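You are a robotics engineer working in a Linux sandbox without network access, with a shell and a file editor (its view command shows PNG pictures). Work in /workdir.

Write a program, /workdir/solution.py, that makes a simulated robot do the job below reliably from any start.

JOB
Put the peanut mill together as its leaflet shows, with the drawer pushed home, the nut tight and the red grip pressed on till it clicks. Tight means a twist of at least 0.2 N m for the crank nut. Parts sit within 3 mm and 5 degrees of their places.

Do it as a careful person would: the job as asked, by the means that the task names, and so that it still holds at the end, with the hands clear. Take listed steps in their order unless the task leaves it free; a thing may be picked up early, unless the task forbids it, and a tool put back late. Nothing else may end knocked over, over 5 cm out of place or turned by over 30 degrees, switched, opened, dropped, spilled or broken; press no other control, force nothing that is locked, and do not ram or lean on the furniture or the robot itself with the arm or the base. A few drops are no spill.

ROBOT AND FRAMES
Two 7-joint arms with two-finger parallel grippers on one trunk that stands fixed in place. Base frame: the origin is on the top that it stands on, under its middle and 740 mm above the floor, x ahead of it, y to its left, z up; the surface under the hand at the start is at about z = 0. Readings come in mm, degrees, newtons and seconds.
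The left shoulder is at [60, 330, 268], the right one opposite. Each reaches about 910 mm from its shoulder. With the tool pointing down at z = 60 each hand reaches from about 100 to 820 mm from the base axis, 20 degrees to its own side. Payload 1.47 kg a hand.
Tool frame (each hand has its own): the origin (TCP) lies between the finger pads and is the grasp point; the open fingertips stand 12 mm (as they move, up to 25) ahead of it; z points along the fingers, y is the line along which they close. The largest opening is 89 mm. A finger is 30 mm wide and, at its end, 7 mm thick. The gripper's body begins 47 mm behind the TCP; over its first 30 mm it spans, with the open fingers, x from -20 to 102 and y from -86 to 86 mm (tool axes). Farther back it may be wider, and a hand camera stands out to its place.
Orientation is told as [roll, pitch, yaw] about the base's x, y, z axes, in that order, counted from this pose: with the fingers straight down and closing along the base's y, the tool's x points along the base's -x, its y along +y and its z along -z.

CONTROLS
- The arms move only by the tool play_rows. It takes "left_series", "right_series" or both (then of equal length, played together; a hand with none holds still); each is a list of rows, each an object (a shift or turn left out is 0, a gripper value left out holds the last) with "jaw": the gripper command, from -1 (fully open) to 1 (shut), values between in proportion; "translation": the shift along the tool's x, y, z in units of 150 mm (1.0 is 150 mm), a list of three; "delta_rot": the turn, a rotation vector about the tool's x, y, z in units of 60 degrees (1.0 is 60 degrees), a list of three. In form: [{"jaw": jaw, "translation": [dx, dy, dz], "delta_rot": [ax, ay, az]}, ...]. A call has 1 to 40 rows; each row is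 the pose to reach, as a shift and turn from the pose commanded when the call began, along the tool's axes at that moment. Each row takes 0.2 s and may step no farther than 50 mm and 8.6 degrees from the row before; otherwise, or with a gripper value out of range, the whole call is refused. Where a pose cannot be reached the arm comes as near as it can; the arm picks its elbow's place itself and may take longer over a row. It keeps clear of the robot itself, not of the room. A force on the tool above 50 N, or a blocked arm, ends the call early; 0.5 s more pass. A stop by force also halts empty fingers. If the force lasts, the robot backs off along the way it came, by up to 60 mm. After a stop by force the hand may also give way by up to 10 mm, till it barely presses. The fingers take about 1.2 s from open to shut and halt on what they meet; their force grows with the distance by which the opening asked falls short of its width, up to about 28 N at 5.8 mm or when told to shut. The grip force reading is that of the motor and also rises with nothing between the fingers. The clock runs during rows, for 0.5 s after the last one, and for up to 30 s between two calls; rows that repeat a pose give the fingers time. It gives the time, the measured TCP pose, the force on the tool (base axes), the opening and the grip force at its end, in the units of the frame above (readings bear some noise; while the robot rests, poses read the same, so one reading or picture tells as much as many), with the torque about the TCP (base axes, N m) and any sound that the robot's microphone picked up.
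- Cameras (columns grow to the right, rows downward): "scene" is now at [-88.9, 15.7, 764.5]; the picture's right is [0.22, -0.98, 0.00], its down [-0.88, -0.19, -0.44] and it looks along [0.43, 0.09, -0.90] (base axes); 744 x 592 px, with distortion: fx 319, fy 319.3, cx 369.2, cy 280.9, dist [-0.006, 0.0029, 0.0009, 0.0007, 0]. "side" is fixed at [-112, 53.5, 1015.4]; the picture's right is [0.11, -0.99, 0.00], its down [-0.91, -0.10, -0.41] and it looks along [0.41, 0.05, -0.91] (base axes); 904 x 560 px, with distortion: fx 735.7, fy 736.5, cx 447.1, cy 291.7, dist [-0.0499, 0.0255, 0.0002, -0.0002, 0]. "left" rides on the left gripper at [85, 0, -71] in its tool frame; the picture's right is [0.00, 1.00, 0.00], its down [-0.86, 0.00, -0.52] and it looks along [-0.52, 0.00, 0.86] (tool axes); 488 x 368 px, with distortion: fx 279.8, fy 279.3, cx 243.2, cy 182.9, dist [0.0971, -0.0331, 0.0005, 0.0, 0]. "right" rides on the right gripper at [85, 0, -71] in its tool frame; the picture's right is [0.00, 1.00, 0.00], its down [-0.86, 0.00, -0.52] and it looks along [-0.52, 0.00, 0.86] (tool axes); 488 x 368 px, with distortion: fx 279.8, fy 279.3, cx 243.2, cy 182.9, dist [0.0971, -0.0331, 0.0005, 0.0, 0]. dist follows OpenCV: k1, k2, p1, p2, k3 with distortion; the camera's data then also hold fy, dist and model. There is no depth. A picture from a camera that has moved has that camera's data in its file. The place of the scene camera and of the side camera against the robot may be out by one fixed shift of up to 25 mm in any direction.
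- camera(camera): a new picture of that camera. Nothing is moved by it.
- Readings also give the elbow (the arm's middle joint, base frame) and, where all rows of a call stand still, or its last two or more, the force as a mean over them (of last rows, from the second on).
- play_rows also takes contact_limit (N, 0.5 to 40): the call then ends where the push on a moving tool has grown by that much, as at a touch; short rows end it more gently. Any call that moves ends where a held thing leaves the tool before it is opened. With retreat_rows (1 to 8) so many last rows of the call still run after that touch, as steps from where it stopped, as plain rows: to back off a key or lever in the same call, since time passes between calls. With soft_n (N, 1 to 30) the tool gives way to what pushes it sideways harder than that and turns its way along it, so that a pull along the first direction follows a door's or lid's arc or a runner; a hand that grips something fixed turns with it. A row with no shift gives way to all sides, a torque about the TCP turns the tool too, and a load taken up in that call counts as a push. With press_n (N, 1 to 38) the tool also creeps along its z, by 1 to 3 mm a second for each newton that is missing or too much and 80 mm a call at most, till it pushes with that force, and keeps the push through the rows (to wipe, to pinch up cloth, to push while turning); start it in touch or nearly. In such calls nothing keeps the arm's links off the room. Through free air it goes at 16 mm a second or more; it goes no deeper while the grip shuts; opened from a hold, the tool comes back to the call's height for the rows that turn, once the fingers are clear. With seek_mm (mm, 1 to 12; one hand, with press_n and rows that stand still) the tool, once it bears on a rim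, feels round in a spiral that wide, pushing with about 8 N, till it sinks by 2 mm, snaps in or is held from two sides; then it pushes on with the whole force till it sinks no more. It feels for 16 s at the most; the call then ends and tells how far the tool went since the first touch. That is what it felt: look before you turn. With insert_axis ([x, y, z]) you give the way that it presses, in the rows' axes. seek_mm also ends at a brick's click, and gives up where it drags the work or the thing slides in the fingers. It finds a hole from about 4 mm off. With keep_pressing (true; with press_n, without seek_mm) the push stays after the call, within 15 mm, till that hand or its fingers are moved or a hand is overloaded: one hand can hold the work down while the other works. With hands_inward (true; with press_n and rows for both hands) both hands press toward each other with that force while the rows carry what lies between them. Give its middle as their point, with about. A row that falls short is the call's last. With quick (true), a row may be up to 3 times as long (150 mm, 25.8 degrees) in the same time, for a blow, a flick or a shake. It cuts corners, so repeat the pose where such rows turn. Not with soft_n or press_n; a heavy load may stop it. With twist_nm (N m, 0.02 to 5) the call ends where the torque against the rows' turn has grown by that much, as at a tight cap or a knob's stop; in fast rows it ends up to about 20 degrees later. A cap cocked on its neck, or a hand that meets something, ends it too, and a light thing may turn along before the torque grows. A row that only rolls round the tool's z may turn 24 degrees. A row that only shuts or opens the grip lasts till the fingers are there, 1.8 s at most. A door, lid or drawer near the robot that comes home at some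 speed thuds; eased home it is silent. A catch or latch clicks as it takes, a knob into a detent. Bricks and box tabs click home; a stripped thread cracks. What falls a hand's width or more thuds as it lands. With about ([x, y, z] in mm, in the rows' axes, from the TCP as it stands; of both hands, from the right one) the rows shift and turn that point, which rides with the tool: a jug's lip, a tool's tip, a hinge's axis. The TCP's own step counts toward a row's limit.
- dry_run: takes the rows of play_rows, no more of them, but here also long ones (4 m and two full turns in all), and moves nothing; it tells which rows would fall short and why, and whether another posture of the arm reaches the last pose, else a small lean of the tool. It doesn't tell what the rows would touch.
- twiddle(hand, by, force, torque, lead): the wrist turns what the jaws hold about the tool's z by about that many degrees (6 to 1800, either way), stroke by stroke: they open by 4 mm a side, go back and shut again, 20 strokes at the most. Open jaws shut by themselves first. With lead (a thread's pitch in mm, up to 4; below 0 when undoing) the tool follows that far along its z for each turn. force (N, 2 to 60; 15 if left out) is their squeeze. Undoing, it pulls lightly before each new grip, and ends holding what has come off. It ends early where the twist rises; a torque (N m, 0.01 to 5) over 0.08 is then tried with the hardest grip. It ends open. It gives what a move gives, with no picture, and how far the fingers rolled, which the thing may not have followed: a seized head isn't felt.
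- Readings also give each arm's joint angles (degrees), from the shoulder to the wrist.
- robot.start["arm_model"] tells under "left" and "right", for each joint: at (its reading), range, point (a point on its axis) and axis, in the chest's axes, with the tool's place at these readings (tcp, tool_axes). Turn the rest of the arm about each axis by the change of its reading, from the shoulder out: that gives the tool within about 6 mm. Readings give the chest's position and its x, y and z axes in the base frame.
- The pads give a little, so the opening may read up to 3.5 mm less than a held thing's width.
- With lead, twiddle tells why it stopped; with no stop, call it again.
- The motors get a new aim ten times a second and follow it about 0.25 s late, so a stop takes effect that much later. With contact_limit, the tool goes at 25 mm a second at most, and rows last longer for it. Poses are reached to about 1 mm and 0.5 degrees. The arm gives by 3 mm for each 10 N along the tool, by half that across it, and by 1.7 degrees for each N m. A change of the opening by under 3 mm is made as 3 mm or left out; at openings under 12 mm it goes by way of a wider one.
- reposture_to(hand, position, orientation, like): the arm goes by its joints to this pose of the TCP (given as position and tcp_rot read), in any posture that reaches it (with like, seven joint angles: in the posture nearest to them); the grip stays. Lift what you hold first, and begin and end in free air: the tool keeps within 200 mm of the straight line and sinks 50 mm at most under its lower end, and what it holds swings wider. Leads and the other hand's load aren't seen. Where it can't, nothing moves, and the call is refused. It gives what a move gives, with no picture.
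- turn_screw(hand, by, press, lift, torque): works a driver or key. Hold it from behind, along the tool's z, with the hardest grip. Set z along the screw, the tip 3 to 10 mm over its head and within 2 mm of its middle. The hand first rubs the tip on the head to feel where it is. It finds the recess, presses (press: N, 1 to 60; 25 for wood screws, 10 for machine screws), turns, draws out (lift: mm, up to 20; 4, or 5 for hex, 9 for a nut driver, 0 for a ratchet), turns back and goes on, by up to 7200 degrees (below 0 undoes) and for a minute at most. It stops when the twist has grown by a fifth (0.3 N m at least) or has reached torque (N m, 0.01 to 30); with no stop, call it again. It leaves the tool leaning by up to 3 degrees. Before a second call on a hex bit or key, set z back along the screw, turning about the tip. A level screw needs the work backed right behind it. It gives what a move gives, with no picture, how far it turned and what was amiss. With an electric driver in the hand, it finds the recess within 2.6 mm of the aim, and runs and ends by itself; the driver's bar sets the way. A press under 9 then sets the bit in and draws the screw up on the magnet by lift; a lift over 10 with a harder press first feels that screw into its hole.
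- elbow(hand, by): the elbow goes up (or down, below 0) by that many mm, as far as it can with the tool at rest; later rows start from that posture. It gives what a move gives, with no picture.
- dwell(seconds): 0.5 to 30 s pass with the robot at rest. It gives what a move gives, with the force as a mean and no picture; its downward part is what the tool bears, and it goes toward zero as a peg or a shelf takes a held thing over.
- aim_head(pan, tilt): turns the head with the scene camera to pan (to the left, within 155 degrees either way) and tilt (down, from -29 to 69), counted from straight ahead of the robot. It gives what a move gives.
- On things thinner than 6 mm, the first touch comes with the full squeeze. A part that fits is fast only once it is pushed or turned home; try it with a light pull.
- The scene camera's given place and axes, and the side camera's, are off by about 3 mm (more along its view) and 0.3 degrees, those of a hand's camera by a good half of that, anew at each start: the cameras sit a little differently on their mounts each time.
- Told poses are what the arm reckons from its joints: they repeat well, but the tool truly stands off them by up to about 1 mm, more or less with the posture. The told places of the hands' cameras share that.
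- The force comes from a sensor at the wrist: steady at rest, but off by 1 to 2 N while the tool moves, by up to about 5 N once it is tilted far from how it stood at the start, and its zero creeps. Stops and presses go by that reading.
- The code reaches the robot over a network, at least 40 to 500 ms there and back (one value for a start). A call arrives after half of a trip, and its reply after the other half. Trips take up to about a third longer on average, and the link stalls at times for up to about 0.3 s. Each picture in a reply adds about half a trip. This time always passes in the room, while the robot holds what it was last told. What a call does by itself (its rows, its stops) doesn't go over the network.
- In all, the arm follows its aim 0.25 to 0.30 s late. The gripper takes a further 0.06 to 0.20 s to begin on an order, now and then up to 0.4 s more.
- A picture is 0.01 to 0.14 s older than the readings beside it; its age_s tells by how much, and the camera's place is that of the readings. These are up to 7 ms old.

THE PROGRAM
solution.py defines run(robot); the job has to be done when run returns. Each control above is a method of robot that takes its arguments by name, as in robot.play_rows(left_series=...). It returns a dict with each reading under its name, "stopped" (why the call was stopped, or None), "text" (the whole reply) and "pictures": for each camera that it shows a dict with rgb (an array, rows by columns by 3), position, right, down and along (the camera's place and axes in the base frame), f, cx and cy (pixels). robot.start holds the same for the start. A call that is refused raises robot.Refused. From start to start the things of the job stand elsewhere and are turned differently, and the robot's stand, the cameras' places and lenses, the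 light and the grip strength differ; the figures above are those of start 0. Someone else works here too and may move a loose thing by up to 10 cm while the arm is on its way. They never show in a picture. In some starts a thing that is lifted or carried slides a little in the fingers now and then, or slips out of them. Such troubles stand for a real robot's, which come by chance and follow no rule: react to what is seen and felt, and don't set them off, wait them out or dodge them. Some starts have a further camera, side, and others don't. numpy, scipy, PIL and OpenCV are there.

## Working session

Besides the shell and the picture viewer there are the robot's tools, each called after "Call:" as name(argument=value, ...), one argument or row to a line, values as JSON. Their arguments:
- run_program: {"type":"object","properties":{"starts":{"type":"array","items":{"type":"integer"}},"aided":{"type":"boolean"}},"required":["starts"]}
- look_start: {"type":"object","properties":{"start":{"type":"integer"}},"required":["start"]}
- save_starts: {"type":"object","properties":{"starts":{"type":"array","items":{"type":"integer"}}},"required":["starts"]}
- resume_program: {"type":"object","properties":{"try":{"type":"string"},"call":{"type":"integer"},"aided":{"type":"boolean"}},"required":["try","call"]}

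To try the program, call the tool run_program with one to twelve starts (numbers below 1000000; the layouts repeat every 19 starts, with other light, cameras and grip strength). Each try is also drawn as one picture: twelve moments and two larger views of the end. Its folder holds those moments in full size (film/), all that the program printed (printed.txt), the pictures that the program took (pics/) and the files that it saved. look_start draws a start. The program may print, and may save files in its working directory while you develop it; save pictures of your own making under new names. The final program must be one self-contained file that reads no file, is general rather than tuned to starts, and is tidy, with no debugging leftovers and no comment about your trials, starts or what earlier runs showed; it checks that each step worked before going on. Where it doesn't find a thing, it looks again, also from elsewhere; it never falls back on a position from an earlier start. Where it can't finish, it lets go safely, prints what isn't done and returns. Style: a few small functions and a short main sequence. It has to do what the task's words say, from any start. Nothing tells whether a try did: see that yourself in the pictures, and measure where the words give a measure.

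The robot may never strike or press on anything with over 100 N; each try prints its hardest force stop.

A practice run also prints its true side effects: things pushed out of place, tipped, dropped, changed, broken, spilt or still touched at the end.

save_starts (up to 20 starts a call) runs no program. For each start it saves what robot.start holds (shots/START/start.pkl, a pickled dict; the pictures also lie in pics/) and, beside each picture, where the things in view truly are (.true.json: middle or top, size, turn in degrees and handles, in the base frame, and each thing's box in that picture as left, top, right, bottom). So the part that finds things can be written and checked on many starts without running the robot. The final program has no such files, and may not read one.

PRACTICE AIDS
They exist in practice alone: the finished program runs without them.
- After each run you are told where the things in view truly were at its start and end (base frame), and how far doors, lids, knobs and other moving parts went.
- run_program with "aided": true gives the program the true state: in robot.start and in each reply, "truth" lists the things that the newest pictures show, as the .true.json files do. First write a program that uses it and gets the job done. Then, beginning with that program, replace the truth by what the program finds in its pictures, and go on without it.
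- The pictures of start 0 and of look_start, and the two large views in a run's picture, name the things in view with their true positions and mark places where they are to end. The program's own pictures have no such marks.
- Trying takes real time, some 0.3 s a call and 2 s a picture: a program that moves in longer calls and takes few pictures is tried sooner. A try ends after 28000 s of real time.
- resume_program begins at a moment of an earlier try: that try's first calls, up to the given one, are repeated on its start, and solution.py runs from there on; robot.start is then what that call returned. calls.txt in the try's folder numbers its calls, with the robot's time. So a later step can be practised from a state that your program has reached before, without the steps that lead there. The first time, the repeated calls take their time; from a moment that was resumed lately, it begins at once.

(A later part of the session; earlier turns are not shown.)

```bash
cd /workdir; cat src/e_cell.py src/f_find.py
```

```text
# ---------------------------------------------------------------- the workplace

# The leaflet leans back from a foot that is at least this far behind the board's middle.
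LEAFLET = 174


def outside(*beyond):
    """The distance from a box, given how far beyond each of its faces a point lies."""
    return norm(np.maximum(np.stack(beyond, -1), 0)) + np.minimum(np.max(beyond, 0), 0)


class Cell:
    """The robot and where things are believed to be."""

    def __init__(self, robot):
        self.robot, self.board, self.heard = robot, flat(330, 20, 0), ""
        self.poses, self.mill, self.benefit = {}, [], dict.fromkeys(SHAPES, 1.0)
        self.arms = [Arm(self, side) for side in ("left", "right")]

    def mate(self, arm):
        return self.arms[arm is self.arms[0]]

    def riders(self, name, T):
        """The poses of the parts that are mounted on a thing, if that is at T."""
        names = {"body": self.mill[1:], "crank": {"grip"} & set(self.mill)}.get(name, ())
        return {rider: T @ inv(self.poses[name]) @ self.poses[rider] for rider in names}

    def note(self, name, T):
        self.poses.update({**self.riders(name, T), name: T})

    def off_board(self, points):
        x, y, _ = np.moveaxis(apply(inv(self.board), points), -1, 0)
        return outside(np.abs(x) - 170, np.abs(y) - 380)

    def from_bases(self, point):
        return min(norm(point[:2] - arm.point[0, :2]) for arm in self.arms)

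    def leaflet_behind(self, name):
        """How far behind the board's middle the leaflet's foot must be, with that part lying in front of it."""
        x, y, z = apply(inv(self.board) @ self.poses[name], SHAPES[name].points).T
        return min((x - 0.5 * z)[np.abs(y) < 200].max(initial=LEAFLET), LEAFLET + 40)

    def gap(self, balls, skip=()):
        """The clearance of sets of balls from the table, the board, the parts and the room.

        The room is the leaflet, walls, shelves and screens. With (part, "margin") skipped, the balls may graze the board and leaflet.
        """
        points, radius = balls[..., :3], balls[..., 3]
        x, _, z = np.moveaxis(points, -1, 0)
        bx, by, _ = np.moveaxis(apply(inv(self.board), points), -1, 0)
        graze = "margin" in skip
        foot = self.leaflet_behind(skip[0]) + 5 if graze else LEAFLET
        room = np.min([outside((foot + 0.5 * z - bx) * 0.89, np.abs(by) - 290, z - 270), 365 - bx, 760 - by,
                       outside(-bx, 590 - z), outside(520 - by, 590 - z), outside(x + 195, z - 420)], 0)
        gap = np.min([room - 4 + 1e3 * ("room" in skip), z, outside(self.off_board(points), z - BOARD_TOP)], 0) + 2 * graze
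        for name, T in self.poses.items():
            shape = SHAPES[name]
            near = norm(points - apply(T, shape.middle)) - radius < shape.radius + 30
            if name not in skip and near.any():
                gap[near] = np.minimum(gap[near], shape.gap(apply(inv(T), points[near])))
        return (gap - radius).min(1, initial=99)

    def depth_in(self, name, T, skip):
        """How deep a thing at that pose would reach into its surroundings."""
        return -self.gap(np.pad(apply(T, SHAPES[name].hull), ((0, 0), (0, 1)))[None], skip)[0]

    def look(self, arm):
        view = View(self.robot.camera(camera=arm.side)["pictures"][arm.side], arm.lens)
        view.block(np.vstack([balls[0] for a in self.arms for balls in a.balls(a.q, a.width)]))
        return view

    def look_at(self, point, yaw=None, pitch=18, distance=300, arms=None):
        """Brings a free hand's camera above the point, as near as can be to the given yaw and pitch, and looks."""
        options = np.array(list(itertools.product((distance, distance - 40), range(0, 360, 20), pitch + np.arange(-24, 49, 12))))
        tools = np.array([facing(np.array(point), *option) for option in options])
        wish = (distance - options[:, 0]) / 40 + np.abs(options[:, 2] - pitch) / 12 + np.maximum(0, 170 - tools[:, 2, 3]) / 10
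        if yaw is not None:
            wish += np.abs(wrap(options[:, 1] - yaw)) / 20
        plans = []
        for arm in arms or [a for a in self.arms if not a.held and not a.helping]:
            q, cost = arm.reach(tools, WIDEST)
            cost += wish + norm(q - arm.q) / 150
            plans.append((cost.min(), arm, q[cost.argmin()]))
        cost, arm, q = min(plans, key=lambda plan: plan[0])
        if cost == np.inf:
            raise Trouble("no hand can look there")
        arm.go(q)
        return self.look(arm)

    def others(self, name, T):
        """The shapes and poses of all other things, if the named one is at T."""
        held = {a.held[0]: a.T @ a.held[1] for a in self.arms if a.held}
        return [(SHAPES[n], at) for n, at in {**self.poses, **held, **self.riders(name, T)}.items() if n != name]


# ---------------------------------------------------------------- finding things

TILE = 42
GRID = np.array(list(itertools.product(np.arange(-19.5, 20, 3), repeat=2)), np.float32)
SURVEY = ((290, 100, 0), (290, 330, 20), (420, 330, 170), (420, 100, 180), (170, 60, 150), (170, 260, None))
OUTSKIRTS = ((600, 380), (600, -380), (370, 600), (370, -520), (20, 130), (20, -130), (610, 620), (130, 620))
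BY_SIZE = ("body", "hopper", "guide", "drawer", "ring", "crank", "spindle", "stand", "grip", "nut")
# How well a thing has to match: clearly, to be found at first sight, and where it is expected.
CLEAR, FOUND, LIKELY = 0.33, 0.26, 0.2
STANDING = (3, 3, 0.01, 0.01, 0.01, 2)
NUDGES = [flat(x, y, 0, yaw) for x, y, yaw in ((4, 0, 0), (-4, 0, 0), (0, 4, 0), (0, -4, 0), (0, 0, 6), (0, 0, -6))]
LEANS = [turn(x, y) for x, y in ((0, 0), (20, 0), (-20, 0), (0, 20), (0, -20))]


def guesses(shape, rest, yaws, places, views, maps):
    """The best few poses of a thing that rests in the given way near one of the places."""
    scores = sweep(shape, rest, yaws, places, GRID, views, maps)
    found = []
    for k in np.argsort(-scores, None)[:600]:
        tile, yaw, cell = np.unravel_index(k, scores.shape)
        T = flat(*places[tile] + (*GRID[cell], 0), yaws[yaw]) @ rest
        if all(np.abs(apply(T, shape.hull) - apply(other, shape.hull)).max() > 12 for other in found):
            found.append(T)
        if len(found) == 5:
            break
    return found


def colour(points, views):
    """The shares of red, green and blue at the points; None if no view shows them."""
    seen = [v.rgb[tuple(v.project(p).astype(int)[::-1])] + 4.0 for v in views for p in points if v.shows(p)]
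    return np.median([rgb / rgb.sum() for rgb in seen], 0) if seen else None


def match(cell, name, T, views, doubt, blur=3):
    """Fits a part; gives its pose and how well it matches."""
    shape = SHAPES[name]
    T, share, count = fit(shape, T, views, doubt, blur, others=cell.others(name, T))
    tint = colour(apply(T, shape.middle) + 5 * np.vstack([EYE[:2, :3], -EYE[:2, :3]]), views)
    if name in ("grip", "nut") and tint is not None and (tint[0] - tint[1] > 0.22) != (name == "grip"):
        share /= 2
    skip = name, *cell.mill[1:]
    if (cell.depth_in(name, T, (*skip, "room")) > 4 or cell.depth_in(name, T, skip) > 40
            or cell.from_bases(apply(T, shape.middle)) < 70):
        share /= 2
    return T, cell.benefit[name] * share * count / (count + 15)


def best_of(matches):
    return max(matches, key=lambda found: found[1])


def settle(cell, name, T):
    """Takes out the small errors in height and tilt of a thing that lies on the board or the table."""
    shape = SHAPES[name]
    if name in ROUND and abs(T[2, 2]) < 0.7:
        T = T @ turn(z=heading(-T[2]))
    level = flat(*apply(T, shape.middle), heading(T[:, 0])) @ shift(*-shape.middle) if tilt_of(T) < 2.5 else T
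    points = apply(level, shape.points)
    sunk = (BOARD_TOP * (cell.off_board(points) < 0) - points[:, 2]).max()
    rests = min(abs(tilt_of(T) - tilt_of(stance)) for stance in STANCES[name]) < 2.5
    return shift(z=sunk) @ level if rests and abs(sunk) < 3.5 else T


def leaning(cell, name, T, views):
    """Matches of a part that leans from the pose; they count less where there is no edge to lean on."""
    middle = apply(T, SHAPES[name].middle)
    odds = 0.9 if abs(cell.off_board(middle)) < SHAPES[name].radius + 5 else 0.7
    found = [match(cell, name, about(middle, lean) @ T, views, (5, 5, 5, 8, 8, 5), 4) for lean in LEANS]
    return [(T, odds * share) for T, share in found]


def search(cell, name, views, near=None):
    """The pose, resting or leaning, in which a thing best matches the views, and how well."""
    shape = SHAPES[name]
    maps = [view.edge_maps(2, cell.others(name, shift(z=1e4))) for view in views]
    places = np.array(list(itertools.product(range(-98, 760, TILE), range(-596, 820, TILE), (0, BOARD_TOP))), float)
    off = cell.off_board(places)
    wanted = off < 120 if near is None else norm(places[:, :2] - near[:2]) < 160
    places = places[wanted & np.where(places[:, 2] > 0, off < 25, off > -20)]
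    found = []
    for stance in STANCES[name] + [turn(y=22)]:
        period = SYMMETRY.get(name, 360) if abs(stance[2, 2]) > 0.99 else 360
        yaws = np.arange(0, period, 450 / max(20, shape.radius))
        starts = guesses(shape, resting(name, stance), yaws, places, views, maps)
        level = sorted((match(cell, name, T, views, (4, 4, 0.7, 0.3, 0.3, 5)) for T in starts), key=lambda f: -f[1])
        odds = 1 if stance is STANCES[name][0] or name in ("grip", "spindle") else 0.85
        found += [(T, odds * share) for T, share in level + [f for T, _ in level[:2] for f in leaning(cell, name, T, views)]]
        if best_of(found)[1] > CLEAR:
            break
    return best_of(found)


def find_board(cell, views):
    places = np.array(list(itertools.product(range(290, 400, TILE), range(-80, 150, TILE), [0])))
    starts = guesses(SHAPES["board"], EYE, np.linspace(-4, 4, 9), places, views, [v.edge_maps(3, []) for v in views])
    cell.board = best_of(fit(SHAPES["board"], T, views, (8, 8, 0.01, 0.01, 0.01, 1), 4) for T in starts)[0]


def glances(cell, looks):
    """The views (point, yaw, pitch, distance) that a hand can get."""
    views = []
    for look in looks:
        with contextlib.suppress(Trouble):
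            views.append(cell.look_at(*look))
    return views


def face_opening(cell, views=()):
    """Turns the body's pose so that its -y side is the one that is not brown wood."""
    T = cell.poses["body"]
    sides = [T @ turn(z=yaw) for yaw in (0, 90, 180, 270)]
    views = [*views, *glances(cell, [(apply(side, (0, -30, 40)), heading(side[:, 1]), 0, 280) for side in sides])]
    patch = [(x, -50, z) for x in (-12, 0, 12) for z in (18, 26)]
    tints = [colour(apply(side, patch), [v for v in views if unit(apply(inv(side), v.T[:3, 3]) - patch[0])[1] < -0.25])
             for side in sides]
    brown = np.array([np.nan if tint is None else tint[0] - tint[2] for tint in tints])
    side = sides[np.nan_to_num(brown, nan=0.55 * np.nanmax(brown)).argmin()]
    cell.poses["body"] = match(cell, "body", flat(*side[:2, 3], BOARD_TOP, heading(side[:, 0])), views, STANDING)[0]


def survey(cell):
    """Looks over the whole workplace and finds all things that are not yet on the mill."""
    views = glances(cell, [((x, side * y, BOARD_TOP), yaw and side * yaw, 18, 320) for side in (1, -1) for x, y, yaw in SURVEY])
    find_board(cell, views)
    loose = [name for name in BY_SIZE if name not in cell.mill]
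    for name in loose:
        cell.poses.pop(name, None)
    for name in loose:
        T, share = search(cell, name, views)
        cell.poses[name] = settle(cell, name, T)
        if share < FOUND and not look_round(cell, name):
            del cell.poses[name]
        elif name == "body":
            face_opening(cell, views)


def confirm(cell, name, views, doubt=(4, 4, 0.7, 0.5, 0.5, 4), least=LIKELY):
    """Refines the pose of a thing; False if the views don't show it there."""
    last = cell.poses[name]
    T, share = match(cell, name, last, views, doubt)
    if share < CLEAR and doubt[0] > 2:
        middle = apply(last, SHAPES[name].middle)
        nudged = best_of(match(cell, name, about(middle, nudge) @ last, views, doubt) for nudge in NUDGES)
        if nudged[1] > max(FOUND, share + 0.07):
            T, share = nudged
    if share > max(least, LIKELY):
        cell.note(name, settle(cell, name, T))
    return share > least


def look_round(cell, name, middle=None):
    """Searches for a thing round a place, or round the one where it was last seen; False if it isn't there."""
    starts, least = [], FOUND
    if middle is None:
        last, least = cell.poses[name], LIKELY
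        starts, middle = [last, shift(z=8) @ last], apply(last, SHAPES[name].middle)
    views = glances(cell, [(middle, yaw, 15, 300) for yaw in (0, 120, 240)])
    T, share = best_of([(EYE, 0)] + [found for start in starts for found in leaning(cell, name, start, views)])
    if share < CLEAR:
        T, share = best_of([(T, share), search(cell, name, views, middle)])
    if share > least:
        cell.note(name, settle(cell, name, T))
    return share > least


def locate(cell, name):
    """Makes sure where a loose thing is now: looks at its place, round it, all over the board, and beyond that.

    After a search in vain, a fainter match will do.
    """
    if name in cell.poses:
        views = glances(cell, [(apply(cell.poses[name], SHAPES[name].middle), None, 18, 260)])
        if not confirm(cell, name, views, least=FOUND) and not look_round(cell, name):
            del cell.poses[name]
    if name not in cell.poses:
        survey(cell)
    if name not in cell.poses and not any(look_round(cell, name, np.array([x, y, 0])) for x, y in OUTSKIRTS):
        cell.benefit[name] = min(1.7, 1.3 * cell.benefit[name])
        raise Trouble("the %s is nowhere to be seen" % name)


def check_mill(cell):
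    """Looks whether the mill still stands where it did, and follows it if not."""
    if confirm(cell, "body", glances(cell, [(apply(cell.poses["body"], (0, 0, 50)), None, 18, 300)]), STANDING, FOUND):
        return
    yaw = heading(cell.poses["body"][:, 0])
    if not look_round(cell, "body"):
        raise Trouble("the body is not where it was")
    T = cell.poses["body"]
    cell.note("body", flat(*T[:2, 3], BOARD_TOP, yaw + wrap(heading(T[:, 0]) - yaw, 90)))
    if "drawer" not in cell.mill:
        face_opening(cell)
```

```bash
cd /workdir; cat src/g_plan.py src/h_steps.py
```

```text
# ---------------------------------------------------------------- taking and setting down

ALL_ROUND = range(0, 360, 30)
# Where each part can be held: the place between the pads (which close along its y), the width there,
# and how far the fingertips reach past that place.
HOLDS = {
    "body": [(shift(z=71.5), 72, 4)],
    "drawer": [(flat(0, -12.5, 25, 90), 55, 12), (shift(0, 56.5, 32), 3, 6)],
    "ring": [(shift(z=17), 52, 4.5), (shift(20, 0, 11) @ turn(90), 22, 4.5)],
    "spindle": [(shift(z=82), 12, 12), (shift(z=60), 12, 4.5), (shift(z=-0.2), 8, 4.5)],
    "hopper": [(shift(0, 48.6, 52), 3, 4), (shift(z=6.4), 61.6, 3)],
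    "guide": [(shift(z=17), 23, 4.5), (shift(0, 52.7, 1), 3.8, 3), (shift(0, 49.2, 8.7), 10.9, 3)],
    "crank": [(shift(z=7), 22, 4.5), (shift(32, 0, 4.2), 14.2, 3), (shift(32, 0, 4.2) @ turn(90), 8.4, 4)],
    "nut": [(shift(z=9), 27.4, 4.5), (shift(z=5.5), 27.4, 4.5), (shift(z=7.1) @ turn(90), 14.2, 2)],
    "grip": [(shift(z=26.7), 27.8, 6), (shift(z=18) @ turn(90), 36, 4),
             *[(shift(z=18) @ turn(slant), width, 4) for slant, width in ((65, 40), (115, 40), (35, 37), (145, 37))],
             (shift(z=7), 21.2, 4)],
}
# Tilts from which a part falls upright when it is let go.
TIPPED = {"guide": [turn(y=55), turn(y=72)], "crank": [turn(y=60), turn(y=-60), turn(x=45), turn(x=-45)]}
LIFT = (shift(z=13), 0), (shift(z=22), 15)


def pinch(width, depth, pitch=0, aside=0):
    """The tool pose that holds the origin from above."""
    return turn(y=pitch) @ DOWN @ shift(aside, 0, depth - fingertip(width))


def opening(width, tight=False):
    return min(width + (10 if tight else 26), WIDEST)


@functools.cache
def grasps_of(name, tight=False):
    """For each hold: its width, the tool poses (in the part's frame) that keep clear of the part, and their drawbacks."""
    result, spins = [], range(0, 360 if name in SYMMETRY else 1, 10 if tight else 30)
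    for rank, (place, width, depth) in enumerate(HOLDS[name]):
        options = np.array(list(itertools.product(spins, (0, 180), range(-165, 181, 15), (0, -8, 8))))
        tools = np.array([turn(z=spin) @ place @ turn(z=flip) @ pinch(width, depth, pitch, aside)
                          for spin, flip, pitch, aside in options])
        tools, distinct = np.unique(tools.round(9) + 0.0, axis=0, return_index=True)
        options = options[distinct]
        clear = np.ones(len(tools), bool)
        for jaws, back, margin in (width, 0, -3), (width + 9, 0, 2), *[(opening(width, tight), back, 1.5) for back in (0, 25)]:
            balls = hand_balls(tools @ shift(z=-back), jaws)
            clear &= (SHAPES[name].gap(balls[..., :3]) - balls[..., 3]).min(1) > margin
        result.append((width, tools[clear], (min(rank ** 3, 8) + np.abs(options[:, 3]) / 8)[clear]))
    return result


def slant_cost(tools):
    """The drawback of a tool that does not point down, above all with its camera underneath."""
    return 4 * np.abs(1 + tools[..., 2, 2]) ** 0.75 + 2 * np.maximum(0, -tools[..., 2, 0]) + 50 * np.maximum(0, tools[..., 2, 2] - 0.2)


def plan_move(cell, name, goals, ways, arms=None, mate_q=None, axial=False, tight=False):
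    """How best to take a part so that it can be brought to one of the goals: (arm, grasp, width, opening, posture) or None.

    With axial, the tool's axis has to be the part's. With tight, the fingers open less and may brush the leaflet.
    """
    best, plan, skip = 60, None, (name, "margin") if tight else (name,)
    for (width, grasps, drawback), arm in itertools.product(grasps_of(name, tight), arms or cell.arms):
        tools = cell.poses[name] @ grasps
        drawback = drawback + slant_cost(tools) + slant_cost(goals[0] @ grasps) + 99 * axial * norm(grasps[:, :2, 3])
        askew = np.abs((goals[0] @ grasps)[:, 2, 1]) - abs(goals[0][2, 1])
        level = (np.abs(tools[:, 2, 1]) < 0.5) & (askew < (0.5 if tight else 0.3))
        usable = np.flatnonzero((drawback < 20) & (tools[:, 2, 2] < -0.3) & level)
        usable = usable[cell.gap(hand_balls(tools[usable], width), skip) > 1.5]
        postures, cost = arm.reach(tools[usable], opening(width, tight), skip, (*LIFT, (EYE, 60)))
        cost += drawback[usable]
        for k in np.argsort(cost)[:40]:
            if cost[k] + 1.5 >= best:
                break
            there = place_costs(cell, arm, name, goals @ grasps[usable[k]], width, ways, mate_q)[1].min()
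            if cost[k] + there < best and arm.may_reach(tools[usable[k]]):
                best, plan = cost[k] + there, (arm, grasps[usable[k]], width, opening(width, tight), postures[k])
    return plan


def place_costs(cell, arm, name, tools, width, ways, mate_q=None):
    postures, cost = arm.reach(tools, width + 14, (name,), ((EYE, 50), *ways), mate_q)
    return postures, np.where(cell.gap(hand_balls(tools, width), (name,)) > 0.5, cost, np.inf)


def clasp(cell, name, arm, grasp, width, jaws, posture):
    arm.go(posture)
    arm.spread()
    if not confirm(cell, name, [cell.look(arm)]):
        raise Trouble("the %s is not where it was" % name)
    goal = cell.poses[name] @ grasp
    arm.jaws(jaws)
    if "short" in arm.dry_run(goal, 10):
        arm.shunned.append(posture)
        raise Trouble("the %s lies too near to the robot" % name)
    for back, step in (35, 10), (12, 5), (0, 2):
        arm.line(goal @ shift(z=-back), step, contact_limit=5)
        if norm((goal @ shift(z=-back) - arm.T)[:3, 3]) > 3.5:
            raise Trouble("the fingers met something beside the %s" % name)
    in_hand = inv(arm.T) @ cell.poses[name]
    arm.jaws(0)
    if arm.width < width / 2:
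        raise Trouble("the fingers missed the %s" % name)
    arm.held, arm.grip = (name, shift(y=(inv(grasp) - in_hand)[1, 3]) @ in_hand), arm.width
    del cell.poses[name]


def take(cell, name, arm, *grasp):
    clasp(cell, name, arm, *grasp)
    start = arm.T
    for (rise, back), step in zip(LIFT, (4, 8)):
        arm.line(rise @ start @ shift(z=-back), step)
    arm.trail = []
    check_hold(cell, arm, cell.look(arm))


def check_hold(cell, arm, *views):
    """Finds how the part now sits in the fingers."""
    name, in_hand = arm.held
    if arm.lost():
        raise Slipped("the %s slipped out" % name)

    def refit(move, doubt):
        return fit(SHAPES[name], arm.T @ move @ in_hand, views, doubt, 2.5, arm.T)[:2]

    T, share = refit(EYE, (1.5, 0.4, 1, 1.5, 3, 3))
    if share < 0.4:
        pad = (0, 0, fingertip(arm.width) - 5)
        slips = [about(pad, turn(0, pitch, spin)) @ shift(x, 0, z)
                 for x, z, pitch, spin in itertools.product((-3, 3), (0, 5), (0, -14, 14), (0, -18, 18))]
        slid_to, slid = best_of(refit(slip, (3, 1, 3, 5, 7, 7)) for slip in slips)
        if slid > share + 0.06:
            share, T = slid, slid_to
    if share < LIKELY:
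        raise Trouble("the %s does not sit well in the fingers" % name)
    arm.held = name, inv(arm.T) @ T


def carry(cell, arm, goals, ways, mate_q=None):
    """Brings the held part to the end of the last way from the goal that suits best, and gives that goal."""
    name, in_hand = arm.held
    for rise in 0, 2.5:
        postures, cost = place_costs(cell, arm, name, shift(z=rise) @ goals @ inv(in_hand), arm.width, ways, mate_q)
        if cost.min() < np.inf:
            arm.go(postures[cost.argmin()])
            return goals[cost.argmin()]
    raise Trouble("the %s can't be brought to its place" % name)


def steer(arm, pose, step=10, **options):
    """Moves the held part to a pose."""
    return arm.line(pose @ inv(arm.held[1]), step, **options)


def withdraw(arm):
    """Opens the fingers a little and draws the hand back along them."""
    arm.jaws(arm.width + 14)
    arm.line(arm.T @ shift(z=-50), 8)
    arm.spread()
    arm.helping, arm.trail = False, []


def let_go(cell, arm):
    name, in_hand = arm.held
    cell.poses[name], arm.held = arm.T @ in_hand, None
    withdraw(arm)


# The room that the drawer needs in front of the body.
RUNWAY = Box((-47, 47), (-176, -70), (12.5, 80))


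def free_poses(cell, name, stance):
    """Poses on the board, clear of everything, where both arms reach well."""
    spots = apply(cell.board, list(itertools.product(range(-120, 121, 30), range(-330, 331, 30), [BOARD_TOP])))
    taken = [apply(T, SHAPES[n].hull) for n, T in cell.poses.items()]
    if "drawer" not in cell.mill:
        taken.append(apply(cell.poses["body"], RUNWAY.points[::4]))
    room = np.minimum(norm(spots[:, None, :2] - np.vstack(taken)[:, :2]).min(1), 15 - cell.off_board(spots))
    room -= norm(apply(resting(name, stance), SHAPES[name].hull)[:, :2]).max()
    score = norm(spots[:, :2] - (330, 0)) / 5 - np.minimum(room, 55) + 1000 * (room < 15)
    return np.array([flat(*spot, yaw) @ resting(name, stance) for spot in spots[np.argsort(score)[:6]] for yaw in ALL_ROUND])


def set_down(cell, arm, goals):
    goal = carry(cell, arm, goals, ((shift(z=35), 0),))
    with contextlib.suppress(Trouble):
        check_hold(cell, arm, cell.look(arm))
    steer(arm, shift(z=12) @ goal, 5, contact_limit=5)
    steer(arm, shift(z=-8) @ goal, 1, contact_limit=4)
    let_go(cell, arm)


def stances_for(name):
    """The ways to set a part down, the most upright first; the spindle would topple."""
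    return STANCES[name][1:] if name == "spindle" else sorted(STANCES[name] + TIPPED.get(name, []), key=tilt_of)


def restage(cell, name):
    """Sets a part down on a free spot, as nearly upright as it can be got in one go; False if no hand can take it."""
    for tight, stance, spare in itertools.product((False, True), stances_for(name), (0, 9)):
        goals = shift(z=spare) @ free_poses(cell, name, stance)
        plan = plan_move(cell, name, goals, ((shift(z=35), 0),), tight=tight)
        if plan:
            take(cell, name, *plan)
            set_down(cell, plan[0], goals)
            return True
    return False


def clear_round(cell, name, pose):
    """Takes aside the nearest loose part that may keep the hand from the named one at that pose; False if there is none."""
    hull = apply(pose, SHAPES[name].hull)
    gaps = {n: SHAPES[n].gap(apply(inv(T), hull)).min() for n, T in cell.poses.items() if n in SEATS and n not in (name, *cell.mill)}
    for other in sorted((n for n in gaps if gaps[n] < 80), key=gaps.get):
        locate(cell, other)
        if restage(cell, other):
            return True
    return False


def fetch(cell, name, goals, ways, **terms):
    """Takes a part so that it can be brought to one of the goals; first moves it, or what is in the way, if need be."""
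    for attempt in range(8):
        locate(cell, name)
        plan = plan_move(cell, name, goals, ways, **terms)
        if plan:
            take(cell, name, *plan)
            return plan[0]
        if attempt % 2 and clear_round(cell, name, goals[0]):
            continue
        if not restage(cell, name) and not clear_round(cell, name, cell.poses[name]):
            break
    raise Trouble("no hand can take the %s in a way that suits its place" % name)


# ---------------------------------------------------------------- the steps

# For each part of the stack: the heights (above the body's foot) at which it first meets the mill
# and at which it sits, and the part on which it is centred.
SEATS = {"ring": (76, 66, "body"), "spindle": (88, 57.5, "body"), "hopper": (171, 76, "ring"),
         "guide": (164, 124.8, "spindle"), "crank": (171, 147.4, "guide"), "nut": (171, 166, "crank"),
         "grip": (171.5, 157.5, "crank")}
PIN, NUT_HOME = 69.5, 160
PROBES = [(0, 0)] + [(r * np.cos(a), r * np.sin(a)) for r, n in ((1.1, 6), (2.2, 10)) for a in np.arange(n) * 2 * np.pi / n]


def seat(cell, name, yaw, height=None):
    """The pose of a part over the middle of the one that it goes on."""
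    _, level, base = SEATS[name]
    x, y, _ = apply(cell.poses[base], (PIN * (name == "grip"), 0, {"body": 70, "spindle": 95}.get(base, 15)))
    return flat(x, y, BOARD_TOP + (height or level), yaw)


def seats(cell, name, yaws=ALL_ROUND):
    """The poses in which a part may sit, and the way down to them."""
    meet, level, _ = SEATS[name]
    return np.array([seat(cell, name, yaw) for yaw in yaws]), ((shift(z=meet - level + 25), 0),)


def height(arm):
    return (arm.T @ arm.held[1])[2, 3] - BOARD_TOP


def near_seat(cell, name, within):
    return name in cell.poses and norm((cell.poses[name] - seat(cell, name, 0))[:3, 3]) < within


def sits(cell, name):
    return near_seat(cell, name, 5) and tilt_of(cell.poses[name]) < 9


def sits_already(cell, name):
    """Whether an earlier attempt has got the part into its place after all."""
    if near_seat(cell, name, 30):
        locate(cell, name)
    return sits(cell, name)


def aim(cell, arm):
    """Looks at the held part and at what it goes on."""
    views = [cell.look(a) for a in (arm, cell.mate(arm)) if a is arm or a.helping]
    check_hold(cell, arm, *views)
    marks = [SEATS[arm.held[0]][2]] + ["body"] * (not cell.mate(arm).helping)
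    if not any(confirm(cell, mark, views, (1.5, 1.5, 0.5, 0.2, 0.2, 1), 0.13) for mark in marks) and arm.T[2, 2] < -0.7:
        raise Trouble("the mill is not where it was")


def sink(arm):
    """Goes down to a firm touch, again as long as the part sinks. The ring is left to centre itself on the way."""
    level, before = SEATS[arm.held[0]][1], np.inf
    for _ in range(5):
        if arm.held[0] == "ring" and height(arm) > level + 3:
            arm.play([{}] * 6, press_n=4, soft_n=1, insert_axis=list(-arm.T[2, :3]))
    while level - 1 < height(arm) < before - 1:
        before = height(arm)
        arm.line(shift(z=level - 6 - before) @ arm.T, 1.2, contact_limit=6)


def lower(cell, arm, yaw, low_enough):
    """Lowers the held part onto the mill by touch; where it lands too high, it tries again a little aside."""
    name = arm.held[0]
    meet, level, _ = SEATS[name]
    aim(cell, arm)
    steer(arm, seat(cell, name, yaw, meet + 12), 5, contact_limit=4)
    start = meet + 4
    for probe in PROBES:
        steer(arm, shift(*probe) @ seat(cell, name, yaw, start + 3), 3)
        aim(cell, arm)
        for stop, step in (start, 2), (min(start, level + 16), 3), (level - 6, 1.2):
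            if steer(arm, shift(*probe) @ seat(cell, name, yaw, stop), step, contact_limit=6 if name == "grip" else 3)["stopped"]:
                break
        sink(arm)
        if level - 5 < height(arm) < low_enough:
            return
        start = max(height(arm), level) + 3
        arm.line(shift(z=start + 3 - height(arm)) @ arm.T, 3)
    raise Trouble("the %s does not go into its place" % name)


def release(cell, arm):
    """Lets go of a part on the mill and looks whether it sits."""
    name = arm.held[0]
    let_go(cell, arm)
    if not (confirm(cell, name, [cell.look(arm)], (2, 2, 1.5, 2, 2, 4)) and sits(cell, name)):
        raise Trouble("the %s does not sit in its place" % name)


def stack(cell, name):
    if sits_already(cell, name):
        return
    yaws = heading(cell.poses["body"][:, 0]) + np.array((0, 120, 240) if name == "guide" else ALL_ROUND)
    arm = fetch(cell, name, *seats(cell, name, yaws))
    goal = carry(cell, arm, *seats(cell, name, yaws))
    lower(cell, arm, heading(goal[:, 0]), SEATS[name][1] + (6 if name == "ring" else 3.5))
    release(cell, arm)


def in_runway(cell, body):
    return [name for name in SEATS if name in cell.poses
            and RUNWAY.gap(apply(inv(body) @ cell.poses[name], SHAPES[name].points)).min() < 0]


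def runway(body):
    """The drawer's pose before the opening, and the ways into it and up."""
    start, end = body @ shift(0, -116, 13.5), body @ shift(0, -57, 13.5)
    return start[None], ((end @ inv(start), 0), (end @ inv(start), 50), (shift(z=50), 0))


def suits_drawer(cell, body, margin):
    """Whether the room, the arms and an upright spindle let the drawer into the body if that stood so."""
    if "spindle" in in_runway(cell, body) and tilt_of(cell.poses["spindle"]) < 20:
        return False
    start, ways = runway(body)
    width, grasps, _ = grasps_of("drawer")[0]
    poses, cell.poses = cell.poses, {"body": body}
    suits = (cell.depth_in("drawer", shift(z=20) @ start[0], ("body",)) < -margin
             and any(place_costs(cell, arm, "drawer", start @ grasps, width, ways)[1].min() < 7 for arm in cell.arms))
    cell.poses = poses
    return suits


def roomy_pose(cell):
    """The nearest pose to which the body can slide, and where it suits the drawer."""
    body = cell.poses["body"]
    if suits_drawer(cell, body, 9):
        return body
    others = np.vstack([apply(T, SHAPES[name].hull) for name, T in cell.poses.items() if name != "body"])
    moves = sorted(itertools.product(range(-90, 91, 10), range(-90, 91, 10), range(-96, 97, 8)),
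                   key=lambda m: (np.hypot(*m[:2]) / 42) ** 4 + (m[2] / 25) ** 4)
    for move in np.array(moves[1:], float):
        way = [shift(*share * move[:2]) @ body @ turn(z=share * move[2]) for share in (0.3, 0.65, 1)]
        if (cell.off_board(way[-1][:3, 3]) < max(-70, cell.off_board(body[:3, 3]) + 1)
                and all(SHAPES["body"].gap(apply(inv(T), others)).min() > 6 for T in way) and suits_drawer(cell, way[-1], 19)):
            return way[-1]
    return body


def shove(cell, name, goal, force):
    """Grips a thing and slides it to a pose without lifting it."""
    plan = plan_move(cell, name, goal[None], ())
    if not plan:
        raise Trouble("no hand can take the %s" % name)
    clasp(cell, name, *plan)
    steer(plan[0], goal, 3, turning=2, contact_limit=force)
    let_go(cell, plan[0])


def make_room(cell):
    """Slides the body a little, and takes parts aside, if the drawer needs their room."""
    goal = roomy_pose(cell)
    if goal is not cell.poses["body"]:
        shove(cell, "body", goal, 25)
        check_mill(cell)
    for _ in range(10):
        for name in in_runway(cell, cell.poses["body"])[:1]:
            locate(cell, name)
            if not restage(cell, name) and not clear_round(cell, name, cell.poses[name]):
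                raise Trouble("no hand can take the %s out of the drawer's way" % name)


def slide_drawer_in(cell):
    """Carries the drawer into the opening as far as the fingers let it go."""
    def at(y, z=13.5):
        return cell.poses["body"] @ shift(0, y, z)
    arm = fetch(cell, "drawer", *runway(cell.poses["body"]))
    carry(cell, arm, *runway(cell.poses["body"]))
    for y, z in (-116, 25), (-114, 13.5):
        view = cell.look(arm)
        check_hold(cell, arm, view)
        confirm(cell, "body", [view], np.array(STANDING) / 3, CLEAR)
        steer(arm, at(y, z), 5, contact_limit=5)
    for x, z in (0, 0), (0, 1.2), (1.5, 0.6), (-1.5, 0.6), (0, -1):
        steer(arm, at(-112, 13.5 + z) @ shift(x), 3)
        steer(arm, at(-57, 13.5 + z) @ shift(x), 2, contact_limit=5)
        if (inv(at(0)) @ arm.T @ arm.held[1])[1, 3] > -66:
            return let_go(cell, arm)
        steer(arm, at(-118, 14), 5)
        check_hold(cell, arm, cell.look(arm))
    raise Trouble("the drawer does not go into the opening")


def push(cell, tools, start, end, force):
    """Pushes with the shut fingers from the poses' start to their end; gives how far short of it they stopped."""
    ways = (end @ inv(start), 0), (shift(z=50), 0)
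    plans = [(arm, *arm.reach(start @ tools, 0, (), ways[1:])) for arm in cell.arms if not arm.helping]
    arm, postures, cost = min(plans, key=lambda plan: (plan[2] + slant_cost(start @ tools)).min())
    k = (cost + slant_cost(start @ tools)).argmin()
    if cost[k] == np.inf:
        raise Trouble("no hand reaches the drawer's knob")
    arm.jaws(0)
    arm.go(postures[k])
    arm.line(start @ tools[k], 5, contact_limit=5)
    arm.line(end @ tools[k], 1.5, contact_limit=force)
    short = norm((end @ tools[k] - arm.T)[:3, 3])
    arm.line(start @ tools[k], 10)
    arm.line(shift(z=60) @ arm.T, 15)
    arm.spread()
    return short


def fit_drawer(cell, name):
    if name not in cell.poses or norm((inv(cell.poses["body"]) @ cell.poses[name])[:2, 3]) > 80:
        make_room(cell)
        slide_drawer_in(cell)
    tools = np.array([shift(0, -71.5, 22) @ turn(z=yaw) @ pinch(0, 7) for yaw in (90, 270)])
    for force in 8, 16, 30:
        body = cell.poses["body"]
        out = (inv(body) @ cell.poses[name])[1, 3]
        short = push(cell, tools, body @ shift(0, out - 10, 12.3), body @ shift(0, -15, 12.3), force)
        cell.poses[name] = body @ shift(0, -15 - short, 12.3)
        views = glances(cell, [(apply(body, (0, -50, 40)), heading(body[:, 1]) + aside, 10, 220) for aside in (-50, 50)])
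        confirm(cell, "body", views, STANDING)
        met = confirm(cell, name, views) or short > 2
        if met and (inv(cell.poses["body"]) @ cell.poses[name])[1, 3] > -21.5:
            return
    raise Trouble("the drawer does not go home")
```

```bash
cd /workdir; cat src/i_crank.py src/j_main.py
```

```text
# ---------------------------------------------------------------- the crank, its nut and its grip

TOP = ("crank", "nut", "grip", "spindle")


def holding_pose(crank, beneath=False):
    """The level tool pose that has the crank's end between the fingers, or on top of the shut fingers."""
    x, y, _ = apply(crank, (PIN, 0, 0))
    return flat(x, y, BOARD_TOP + SEATS["crank"][1] - 15.5 * beneath, heading(crank[:, 0])) @ shift(fingertip(8) - 10) @ turn(y=90) @ DOWN


def team(cell, yaws):
    """A yaw of the crank at which one hand can hold its end while the other works from above.

    Gives (yaw, helper, its posture on the way in, its posture when holding) or None.
    """
    tools = np.array([holding_pose(seat(cell, "crank", yaw)) for yaw in yaws])
    above = np.array([seat(cell, "crank", yaw, 172) @ pinch(27, 4.5) for yaw in ALL_ROUND])
    best, plan = np.inf, None
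    for helper in cell.arms:
        postures, cost = helper.reach(tools, 32, ("crank", "nut", "grip"), ((EYE, 50),))
        cost += np.abs(wrap(np.array(yaws) - (65 if helper.side == "left" else -65))) / 45
        for k in np.flatnonzero(cost < 30):
            holding = helper.solve(tools[k:k + 1], postures[k:k + 1])[0][0]
            work = cell.mate(helper).reach(above, 40, TOP, ((shift(z=45), 0),), holding)[1]
            total = cost[k] + np.minimum(work, 20).mean()
            if (work < 20).sum() >= 6 and total < best:
                best, plan = total, (yaws[k], helper, postures[k], holding)
    return plan


def best_team(cell):
    plan = team(cell, np.arange(0, 360, 10))
    if not plan:
        raise Trouble("the two hands can't work together at the crank")
    return plan


def roll(arm, angle, step, **options):
    """Turns the tool about its own axis; clockwise from above for a tool that points down."""
    n = max(1, int(np.ceil(abs(angle) / step)))
    return arm.play([{"delta_rot": [0, 0, angle * k / n / 60]} for k in range(1, n + 1)], **options)


def roll_range(cell, arm, width):
    """How far the tool can roll back and forth from where it is."""
    limits = []
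    for way in -1, 1:
        angles = way * np.arange(5, 340, 5)
        q = arm.q + np.outer(angles * arm.spin, np.arange(7) == 6)
        free = (np.abs(q[:, 6]) < 162) & (arm.gap(q, width, (*TOP, "guide")) > 1)
        limits.append(way * 5 * np.argmin(free))
    return limits


def rollable(arm, tools, angle, width, skip):
    """The posture above one of the tool poses from which the tool can roll by the angle, and the pose's index."""
    postures, cost = arm.reach(tools, width, skip, ((shift(z=45), 0),))
    for share in 0.5, 1:
        rolled = postures + np.eye(7)[6] * share * angle * arm.spin
        cost[(np.abs(rolled[:, 6]) > 162) | (arm.gap(rolled, width, skip, mate_q=arm.cell.mate(arm).rest) < 2)] = np.inf
    return cost.min(), arm, postures[cost.argmin()], cost.argmin()


@functools.cache
def crank_with(*mounted):
    """The shape of the crank with what is mounted on it."""
    places = {"nut": shift(z=NUT_HOME - SEATS["crank"][1]), "grip": shift(PIN, 0, 8.4)}
    return Shape(*SHAPES["crank"].solids, *[Lathe(*SHAPES[name].solids[0].profile, at=places[name]) for name in mounted])


def find_crank(cell):
    """Looks which way the crank points."""
    yaw, droop = heading(cell.poses["crank"][:, 0]), turn(y=1 if "nut" in cell.mill else 5)
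    shape, views = crank_with(*[name for name in cell.mill if name in ("nut", "grip")]), []
    for side, angles, least in (None, (0, -6, 6), CLEAR), (yaw + 90, range(0, 360, 8), FOUND):
        views += glances(cell, [(seat(cell, "crank", 0)[:3, 3], side, 18, 220)])
        T, share, _ = best_of(fit(shape, seat(cell, "crank", yaw + a) @ droop, views, (2, 2, 1, 2, 2, 4)) for a in angles)
        if share > least:
            cell.note("crank", T)
            return heading(T[:, 0])
    raise Trouble("the crank is not on the spindle")


def on_axis(cell, yaw, level):
    return flat(*cell.poses["body"][:2, 3], BOARD_TOP + level, yaw)


def twirl(cell, angle, sides=(0, 180)):
    """Takes the crank's hub, or the nut on it, with the tool on the mill's axis, and turns it clockwise."""
    level, width = (NUT_HOME + 9, 27.4) if "nut" in cell.mill else (SEATS["crank"][1] + 7, 22)
    yaw = heading(cell.poses["crank"][:, 0])
    tools = np.array([on_axis(cell, yaw + side, level) @ pinch(width, 4.5) for side in sides])
    cost, arm, posture, k = min((rollable(arm, tools, angle, width + 20, TOP) for arm in cell.arms), key=lambda plan: plan[0])
    if cost == np.inf:
        raise Trouble("no hand can turn the crank")
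    arm.go(posture)
    confirm(cell, "body", [cell.look(arm)], np.array(STANDING) / 2)
    arm.jaws(width + 20)
    for rise in 15, 0:
        arm.line(on_axis(cell, yaw + sides[k], level + rise) @ pinch(width, 4.5), 4, contact_limit=4)
    arm.jaws(0)
    roll(arm, angle, 6, twist_nm=0.1)
    withdraw(arm)
    cell.note("crank", seat(cell, "crank", yaw - angle))


def turn_crank(cell, yaw):
    for attempt in range(6):
        angle = np.clip(wrap(find_crank(cell) - yaw), -100, 100)
        if abs(angle) < 1.5 + 0.5 * attempt:
            return
        twirl(cell, angle)
    raise Trouble("the crank can't be turned to its place")


def fit_crank(cell, name):
    """Sets the crank on the spindle and turns it, pressing lightly, till it sinks over the hexagon."""
    if sits_already(cell, name):
        return
    level = SEATS[name][1]
    yaw = best_team(cell)[0] + 70
    arm = fetch(cell, name, *seats(cell, name, [yaw - 35]), axial=True)
    goals, ways = seats(cell, name, yaw + np.array([0, 20, -20, 40, -40, 80, -80, 130, -130, 180]))
    for k, goal in enumerate(goals):
        cost, _, posture, _ = rollable(arm, goal[None] @ inv(arm.held[1]), 75, arm.width + 14, (name, "spindle"))
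        if cost < np.inf:
            break
    yaw = heading(carry(cell, arm, goals[k:k + 1], ways)[:, 0])
    lower(cell, arm, yaw, level + 14.5)
    for probe in PROBES[:7]:
        if height(arm) < level + 2.8:
            let_go(cell, arm)
            return find_crank(cell)
        steer(arm, shift(*probe) @ seat(cell, name, yaw, height(arm) + 1.5), 3)
        roll(arm, 70, 2.5, press_n=2)
        sink(arm)
    raise Trouble("the crank does not go over the hexagon")


def prepare_top(cell, name):
    """Has one hand hold the crank's end; the other lowers the part onto its place, unless it is there already."""
    there = sits_already(cell, name) or near_seat(cell, name, 8) and tilt_of(cell.poses[name]) < 6
    best, yaw = best_team(cell), find_crank(cell)
    plan = abs(wrap(yaw - best[0])) < 25 and team(cell, [yaw])
    if not plan:
        turn_crank(cell, best[0])
    _, helper, posture, holding = plan or best
    worker = cell.mate(helper)
    if there:
        worker.park()
    else:
        fetch(cell, name, *seats(cell, name), arms=[worker], mate_q=holding)
        yaw = heading(carry(cell, worker, *seats(cell, name), holding)[:, 0])
    helper.travel(posture)
    if not confirm(cell, "crank", [cell.look(helper)], (1, 1, 0.7, 1.5, 1.5, 3)):
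        raise Trouble("the crank is not where it was")
    goal = holding_pose(cell.poses["crank"], name == "grip")
    helper.jaws(34 if name == "nut" else 0)
    for back, below in (25, 5), (0, 5), (0, 0):
        helper.line(shift(z=-below) @ goal @ shift(z=-back), 3, contact_limit=3)
    helper.helping = True
    if norm((goal - helper.T)[:3, 3]) > 3:
        raise Trouble("the fingers met something at the crank's end")
    if name == "nut":
        helper.jaws(18)
    if not there:
        lower(cell, worker, yaw, SEATS[name][1] + 2.8)
        release(cell, worker)
    return worker, helper


def go_above(arm, tools, width):
    """Brings the tool above one of the poses, and gives that pose."""
    postures, cost = arm.reach(tools, width, TOP, ((shift(z=25), 0),))
    if cost.min() == np.inf:
        raise Trouble("the %s hand can't reach the top of the mill" % arm.side)
    arm.go(postures[cost.argmin()])
    return tools[cost.argmin()]


def regrip_nut(cell, arm, angle):
    """Lets the nut go, rolls by the angle and grips it again with the tool on the mill's axis."""
    def centre():
        arm.line(on_axis(cell, heading(-arm.T[:, 0]), cell.poses["nut"][2, 3] - BOARD_TOP + 10) @ pinch(27.4, 4.5), 3)

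    arm.jaws(38)
    centre()
    roll(arm, angle, 22)
    centre()
    idle = arm.twist
    arm.jaws(0)
    if abs(arm.width - 27.5) > 3:
        raise Trouble("the nut is not between the fingers")
    return idle


def run_nut_down(cell, arm):
    """Screws the nut down in long strokes till it meets the crank."""
    for _ in range(25):
        back, forth = roll_range(cell, arm, 38)
        regrip_nut(cell, arm, back)
        arm.play([{}] * 3, press_n=12)
        stopped = roll(arm, forth - back, 20, press_n=12, twist_nm=0.1)["stopped"]
        arm.line(shift(z=0.4 * max(0, arm.force[2])) @ arm.T)
        cell.poses["nut"][2, 3] = max(BOARD_TOP + NUT_HOME, cell.poses["nut"][2, 3] - (forth - back) / 360)
        if stopped:
            return
    raise Trouble("the nut does not run down")


def tighten_nut(cell, arm, helper):
    """Turns the nut in small steps, with the fingers closing across the crank; gives the greatest twist."""
    most = 0
    for _ in range(3):
        back, forth = roll_range(cell, arm, 38)
        across = wrap(heading(arm.T[:, 0]) - heading(helper.T[:, 2]) - 24, 180)
        idle = regrip_nut(cell, arm, min(across + np.array([-180, 0, 180]), key=lambda a: max(back - a, a + 48 - forth)))
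        for _ in range(6):
            roll(arm, 8, 2)
            most = max(most, arm.twist - idle)
            if most > 0.3:
                return most
    return most


def fit_nut(cell, name):
    worker, helper = prepare_top(cell, name)
    top = np.array([seat(cell, name, yaw, cell.poses[name][2, 3] - BOARD_TOP + 10) for yaw in ALL_ROUND])
    tool = go_above(worker, top @ pinch(27.4, 4.5), 45)
    worker.jaws(45)
    worker.line(tool, 4, contact_limit=4)
    for _ in range(3):
        run_nut_down(cell, worker)
        tight = tighten_nut(cell, worker, helper) > 0.23
        if tight:
            break
    withdraw(worker)
    cell.poses[name] = seat(cell, name, 0, NUT_HOME)
    seen = confirm(cell, name, [cell.look(worker), cell.look(helper)], (1.5, 1.5, 2, 1, 1, 1))
    withdraw(helper)
    if not (tight and seen and cell.poses[name][2, 3] < BOARD_TOP + NUT_HOME + 2.5):
        raise Trouble("the nut is not tight on the crank")


def press_between(cell, worker, helper):
    """Presses harder step by step, the lower hand keeping its height, till it snaps; then eases off."""
    level, zero = helper.T, worker.force[2]

    def move(*series):
        worker.call("play_rows", **{worker.side + "_series": [{"translation": [0, 0, down / 150]} for down, _ in series],
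                                    helper.side + "_series": [{"translation": [up / 150, 0, 0]} for _, up in series]})

    for _ in range(45):
        if snapped(cell) or worker.force[2] - zero > 40:
            break
        step = 1.5, np.clip(level[2, 3] - helper.T[2, 3] + 0.3, 0, 1.5)
        move(step, step)
    move(*np.outer(np.linspace(0.1, 1, 10), (-5 - 0.35 * worker.force[2], -1.5 + 0.15 * helper.force[2])))


def snapped(cell):
    return "snap" in cell.heard or "click" in cell.heard


def fit_grip(cell, name):
    """Sets the grip on its pin and presses it home with the shut fingers, the other hand's fingers under the crank."""
    cell.heard = ""
    worker, helper = prepare_top(cell, name)
    top = seat(cell, name, 0) @ shift(z=36)
    worker.jaws(0)
    tool = go_above(worker, np.array([top @ turn(z=yaw) @ pinch(0, 0) for yaw in ALL_ROUND]), 0)
    worker.line(shift(z=5) @ tool, 4, contact_limit=4)
    worker.line(shift(z=-4) @ tool, 1, contact_limit=3)
    helper.line(shift(z=2) @ helper.T, 0.7, contact_limit=3)
    press_between(cell, worker, helper)
    withdraw(worker)
    helper.line(shift(z=-3) @ helper.T)
    withdraw(helper)
    if not snapped(cell):
        raise Trouble("the grip has not clicked")


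def point_guide(cell, name):
    """Turns the guide's spokes back to where the leaflet has them, if the work above has dragged them along."""
    for _ in range(3):
        if not confirm(cell, name, glances(cell, [(cell.poses[name][:3, 3], None, 25, 220)])):
            raise Trouble("the guide is not to be seen")
        off = wrap(heading(cell.poses[name][:, 0]) - heading(cell.poses["body"][:, 0]), 120)
        if abs(off) < 3.5:
            return
        shove(cell, name, cell.poses[name] @ turn(z=-off), 8)


def point_crank(cell, _):
    """Leaves the crank pointing as in the leaflet, and the spindle in the middle of its play."""
    turn_crank(cell, heading(cell.poses["body"][:, 0]))
    for sides in (0, 180), (90, 270):
        twirl(cell, 0, sides)


# ---------------------------------------------------------------- the job

def find_parts(cell, _):
    survey(cell)
    if "body" not in cell.poses:
        raise Trouble("the body is nowhere to be seen")


STEPS = {"body": find_parts, "drawer": fit_drawer, "ring": stack, "spindle": stack, "hopper": stack, "guide": stack,
         "crank": fit_crank, "nut": fit_nut, "grip": fit_grip}


def landing(cell, name, T):
    """Where a part comes to lie if it falls straight down from that pose."""
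    if name in SEATS and SEATS[name][2] in cell.mill and norm((T - seat(cell, name, 0))[:2, 3]) < 8:
        return seat(cell, name, heading(T[:, 0]))
    while cell.depth_in(name, T, (name,)) < 0:
        T = shift(z=-1) @ T
    return T


def back_out(cell, arm):
    """Takes a hand out of whatever it was doing."""
    if arm.lost():
        cell.poses[arm.held[0]], arm.held = landing(cell, arm.held[0], arm.T @ arm.held[1]), None
    if not arm.held:
        arm.jaws(arm.width + 14)
    arm.retrace()
    arm.helping = False


def put_away(cell, arm):
    """Sets a held part down on a free spot, or else right where it is."""
    name, in_hand = arm.held
    for stance in *stances_for(name), DOWN @ in_hand:
        with contextlib.suppress(Trouble):
            return set_down(cell, arm, free_poses(cell, name, stance))
        if arm.lost():
            return back_out(cell, arm)
    arm.line(shift(z=-arm.T[2, 3]) @ arm.T, 6, contact_limit=4)
    let_go(cell, arm)


def recover(cell):
    """Frees both hands."""
    for arm in sorted(cell.arms, key=lambda a: a.helping):
        back_out(cell, arm)
    for arm in cell.arms:
        if arm.held:
            put_away(cell, arm)
        arm.spread()


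def persist(cell, step, name, patience=8):
    """Does a step, starting it over when something goes wrong; tells whether it got done."""
    for attempt in itertools.count():
        try:
            if attempt:
                recover(cell)
            if cell.mill:
                check_mill(cell)
            step(cell, name)
            return True
        except (Trouble, cell.robot.Refused) as trouble:
            print("%s, attempt %d: %s" % (name, attempt + 1, trouble))
            patience -= 0.3 if isinstance(trouble, Slipped) else 1
            if patience <= 0:
                return False


def run(robot):
    cell = Cell(robot)
    for arm in cell.arms:
        arm.calibrate(robot.start["pictures"][arm.side])
        arm.line(shift(-20, 0, 235 - arm.T[2, 3]) @ arm.T)
        arm.trail = []
    for name, step in STEPS.items():
        if not persist(cell, step, name):
            break
        cell.mill.append(name)
    else:
        persist(cell, point_guide, "guide", 2)
        persist(cell, point_crank, "crank", 3)
    for finish in functools.partial(recover, cell), *[arm.park for arm in cell.arms]:
        with contextlib.suppress(Trouble, robot.Refused):
            finish()
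    missing = [name for name in STEPS if name not in cell.mill]
    print("Not done: " + ", ".join(missing) if missing else "The mill is put together.")
```

```bash
cd /workdir; cat dev/mock2.py; cat dev/ed.py; awk 'length > 120 {print FILENAME": "FNR": "length}' src/*.py
```

```text
from mock import *
import mock
rng=np.random.default_rng(int(sys.argv[1]))
for spec in sys.argv[2:]:
  name,k=spec[:-1],int(spec[-1])
  for i in rng.choice([0,2,3,5,7,9,10,12,14,16,18],2):
    st,TP=layout(i); rb=Rb(); rb.start=st; c=Cell(rb); c.board=TP.pop('board'); c.poses=TP; c.mill=['body']; LOG.clear(); t=time.time()
    for a in c.arms: a.q=a.rest.copy(); a.T=a.tool_at(a.q)[0]
    for n in list(STEPS)[1:]:
        if n==name: break
        c.poses[n]=c.poses['body']@shift(0,-20,12.3) if n=='drawer' else seat(c,n,-60,NUT_HOME if n=='nut' else None); c.mill.append(n)
    del c.poses[name]
    while True:
        T=flat(*apply(c.board,(rng.uniform(-140,140),rng.uniform(-330,330),12)),rng.uniform(0,360))@resting(name,STANCES[name][k])
        if c.depth_in(name,shift(z=8)@T,())<-6: break
    c.poses[name]=T
    try: STEPS[name](c,name)
    except Trouble as e: LOG.append('FAIL %s'%e)
    print(spec,i,T[:2,3].round(),*LOG,round(time.time()-t),flush=True)
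def sub(p,*pairs):
    p='/workdir/'+p; s=open(p).read()
    for a,b in pairs:
        assert s.count(a)==1,(p,a,s.count(a))
        s=s.replace(a,b)
    open(p,'w').write(s)
def between(p,a,b,new):
    p='/workdir/'+p; s=open(p).read(); i=s.index(a); j=s.index(b,i) if b else len(s); open(p,'w').write(s[:i]+new+s[j:])
src/b_parts.py: 10: 125
src/b_parts.py: 11: 123
src/b_parts.py: 16: 124
src/b_parts.py: 22: 128
src/c_vis.py: 14: 122
src/c_vis.py: 41: 122
src/c_vis.py: 73: 122
src/c_vis.py: 138: 123
src/d_arm.py: 127: 124
src/d_arm.py: 135: 127
src/d_arm.py: 143: 130
src/d_arm.py: 160: 130
src/d_arm.py: 172: 126
src/d_arm.py: 238: 133
src/d_arm.py: 247: 128
src/d_arm.py: 282: 122
src/e_cell.py: 48: 134
src/e_cell.py: 57: 123
src/e_cell.py: 76: 129
src/e_cell.py: 78: 126
src/f_find.py: 90: 125
src/f_find.py: 126: 128
src/g_plan.py: 37: 122
src/g_plan.py: 46: 127
src/g_plan.py: 55: 135
src/g_plan.py: 59: 124
src/g_plan.py: 183: 125
src/g_plan.py: 213: 124
src/g_plan.py: 215: 133
src/h_steps.py: 11: 124
src/h_steps.py: 77: 130
src/h_steps.py: 140: 127
src/h_steps.py: 218: 121
src/i_crank.py: 11: 138
src/i_crank.py: 71: 121
src/i_crank.py: 80: 122
src/i_crank.py: 96: 126
src/i_crank.py: 220: 121
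src/j_main.py: 8: 121
```

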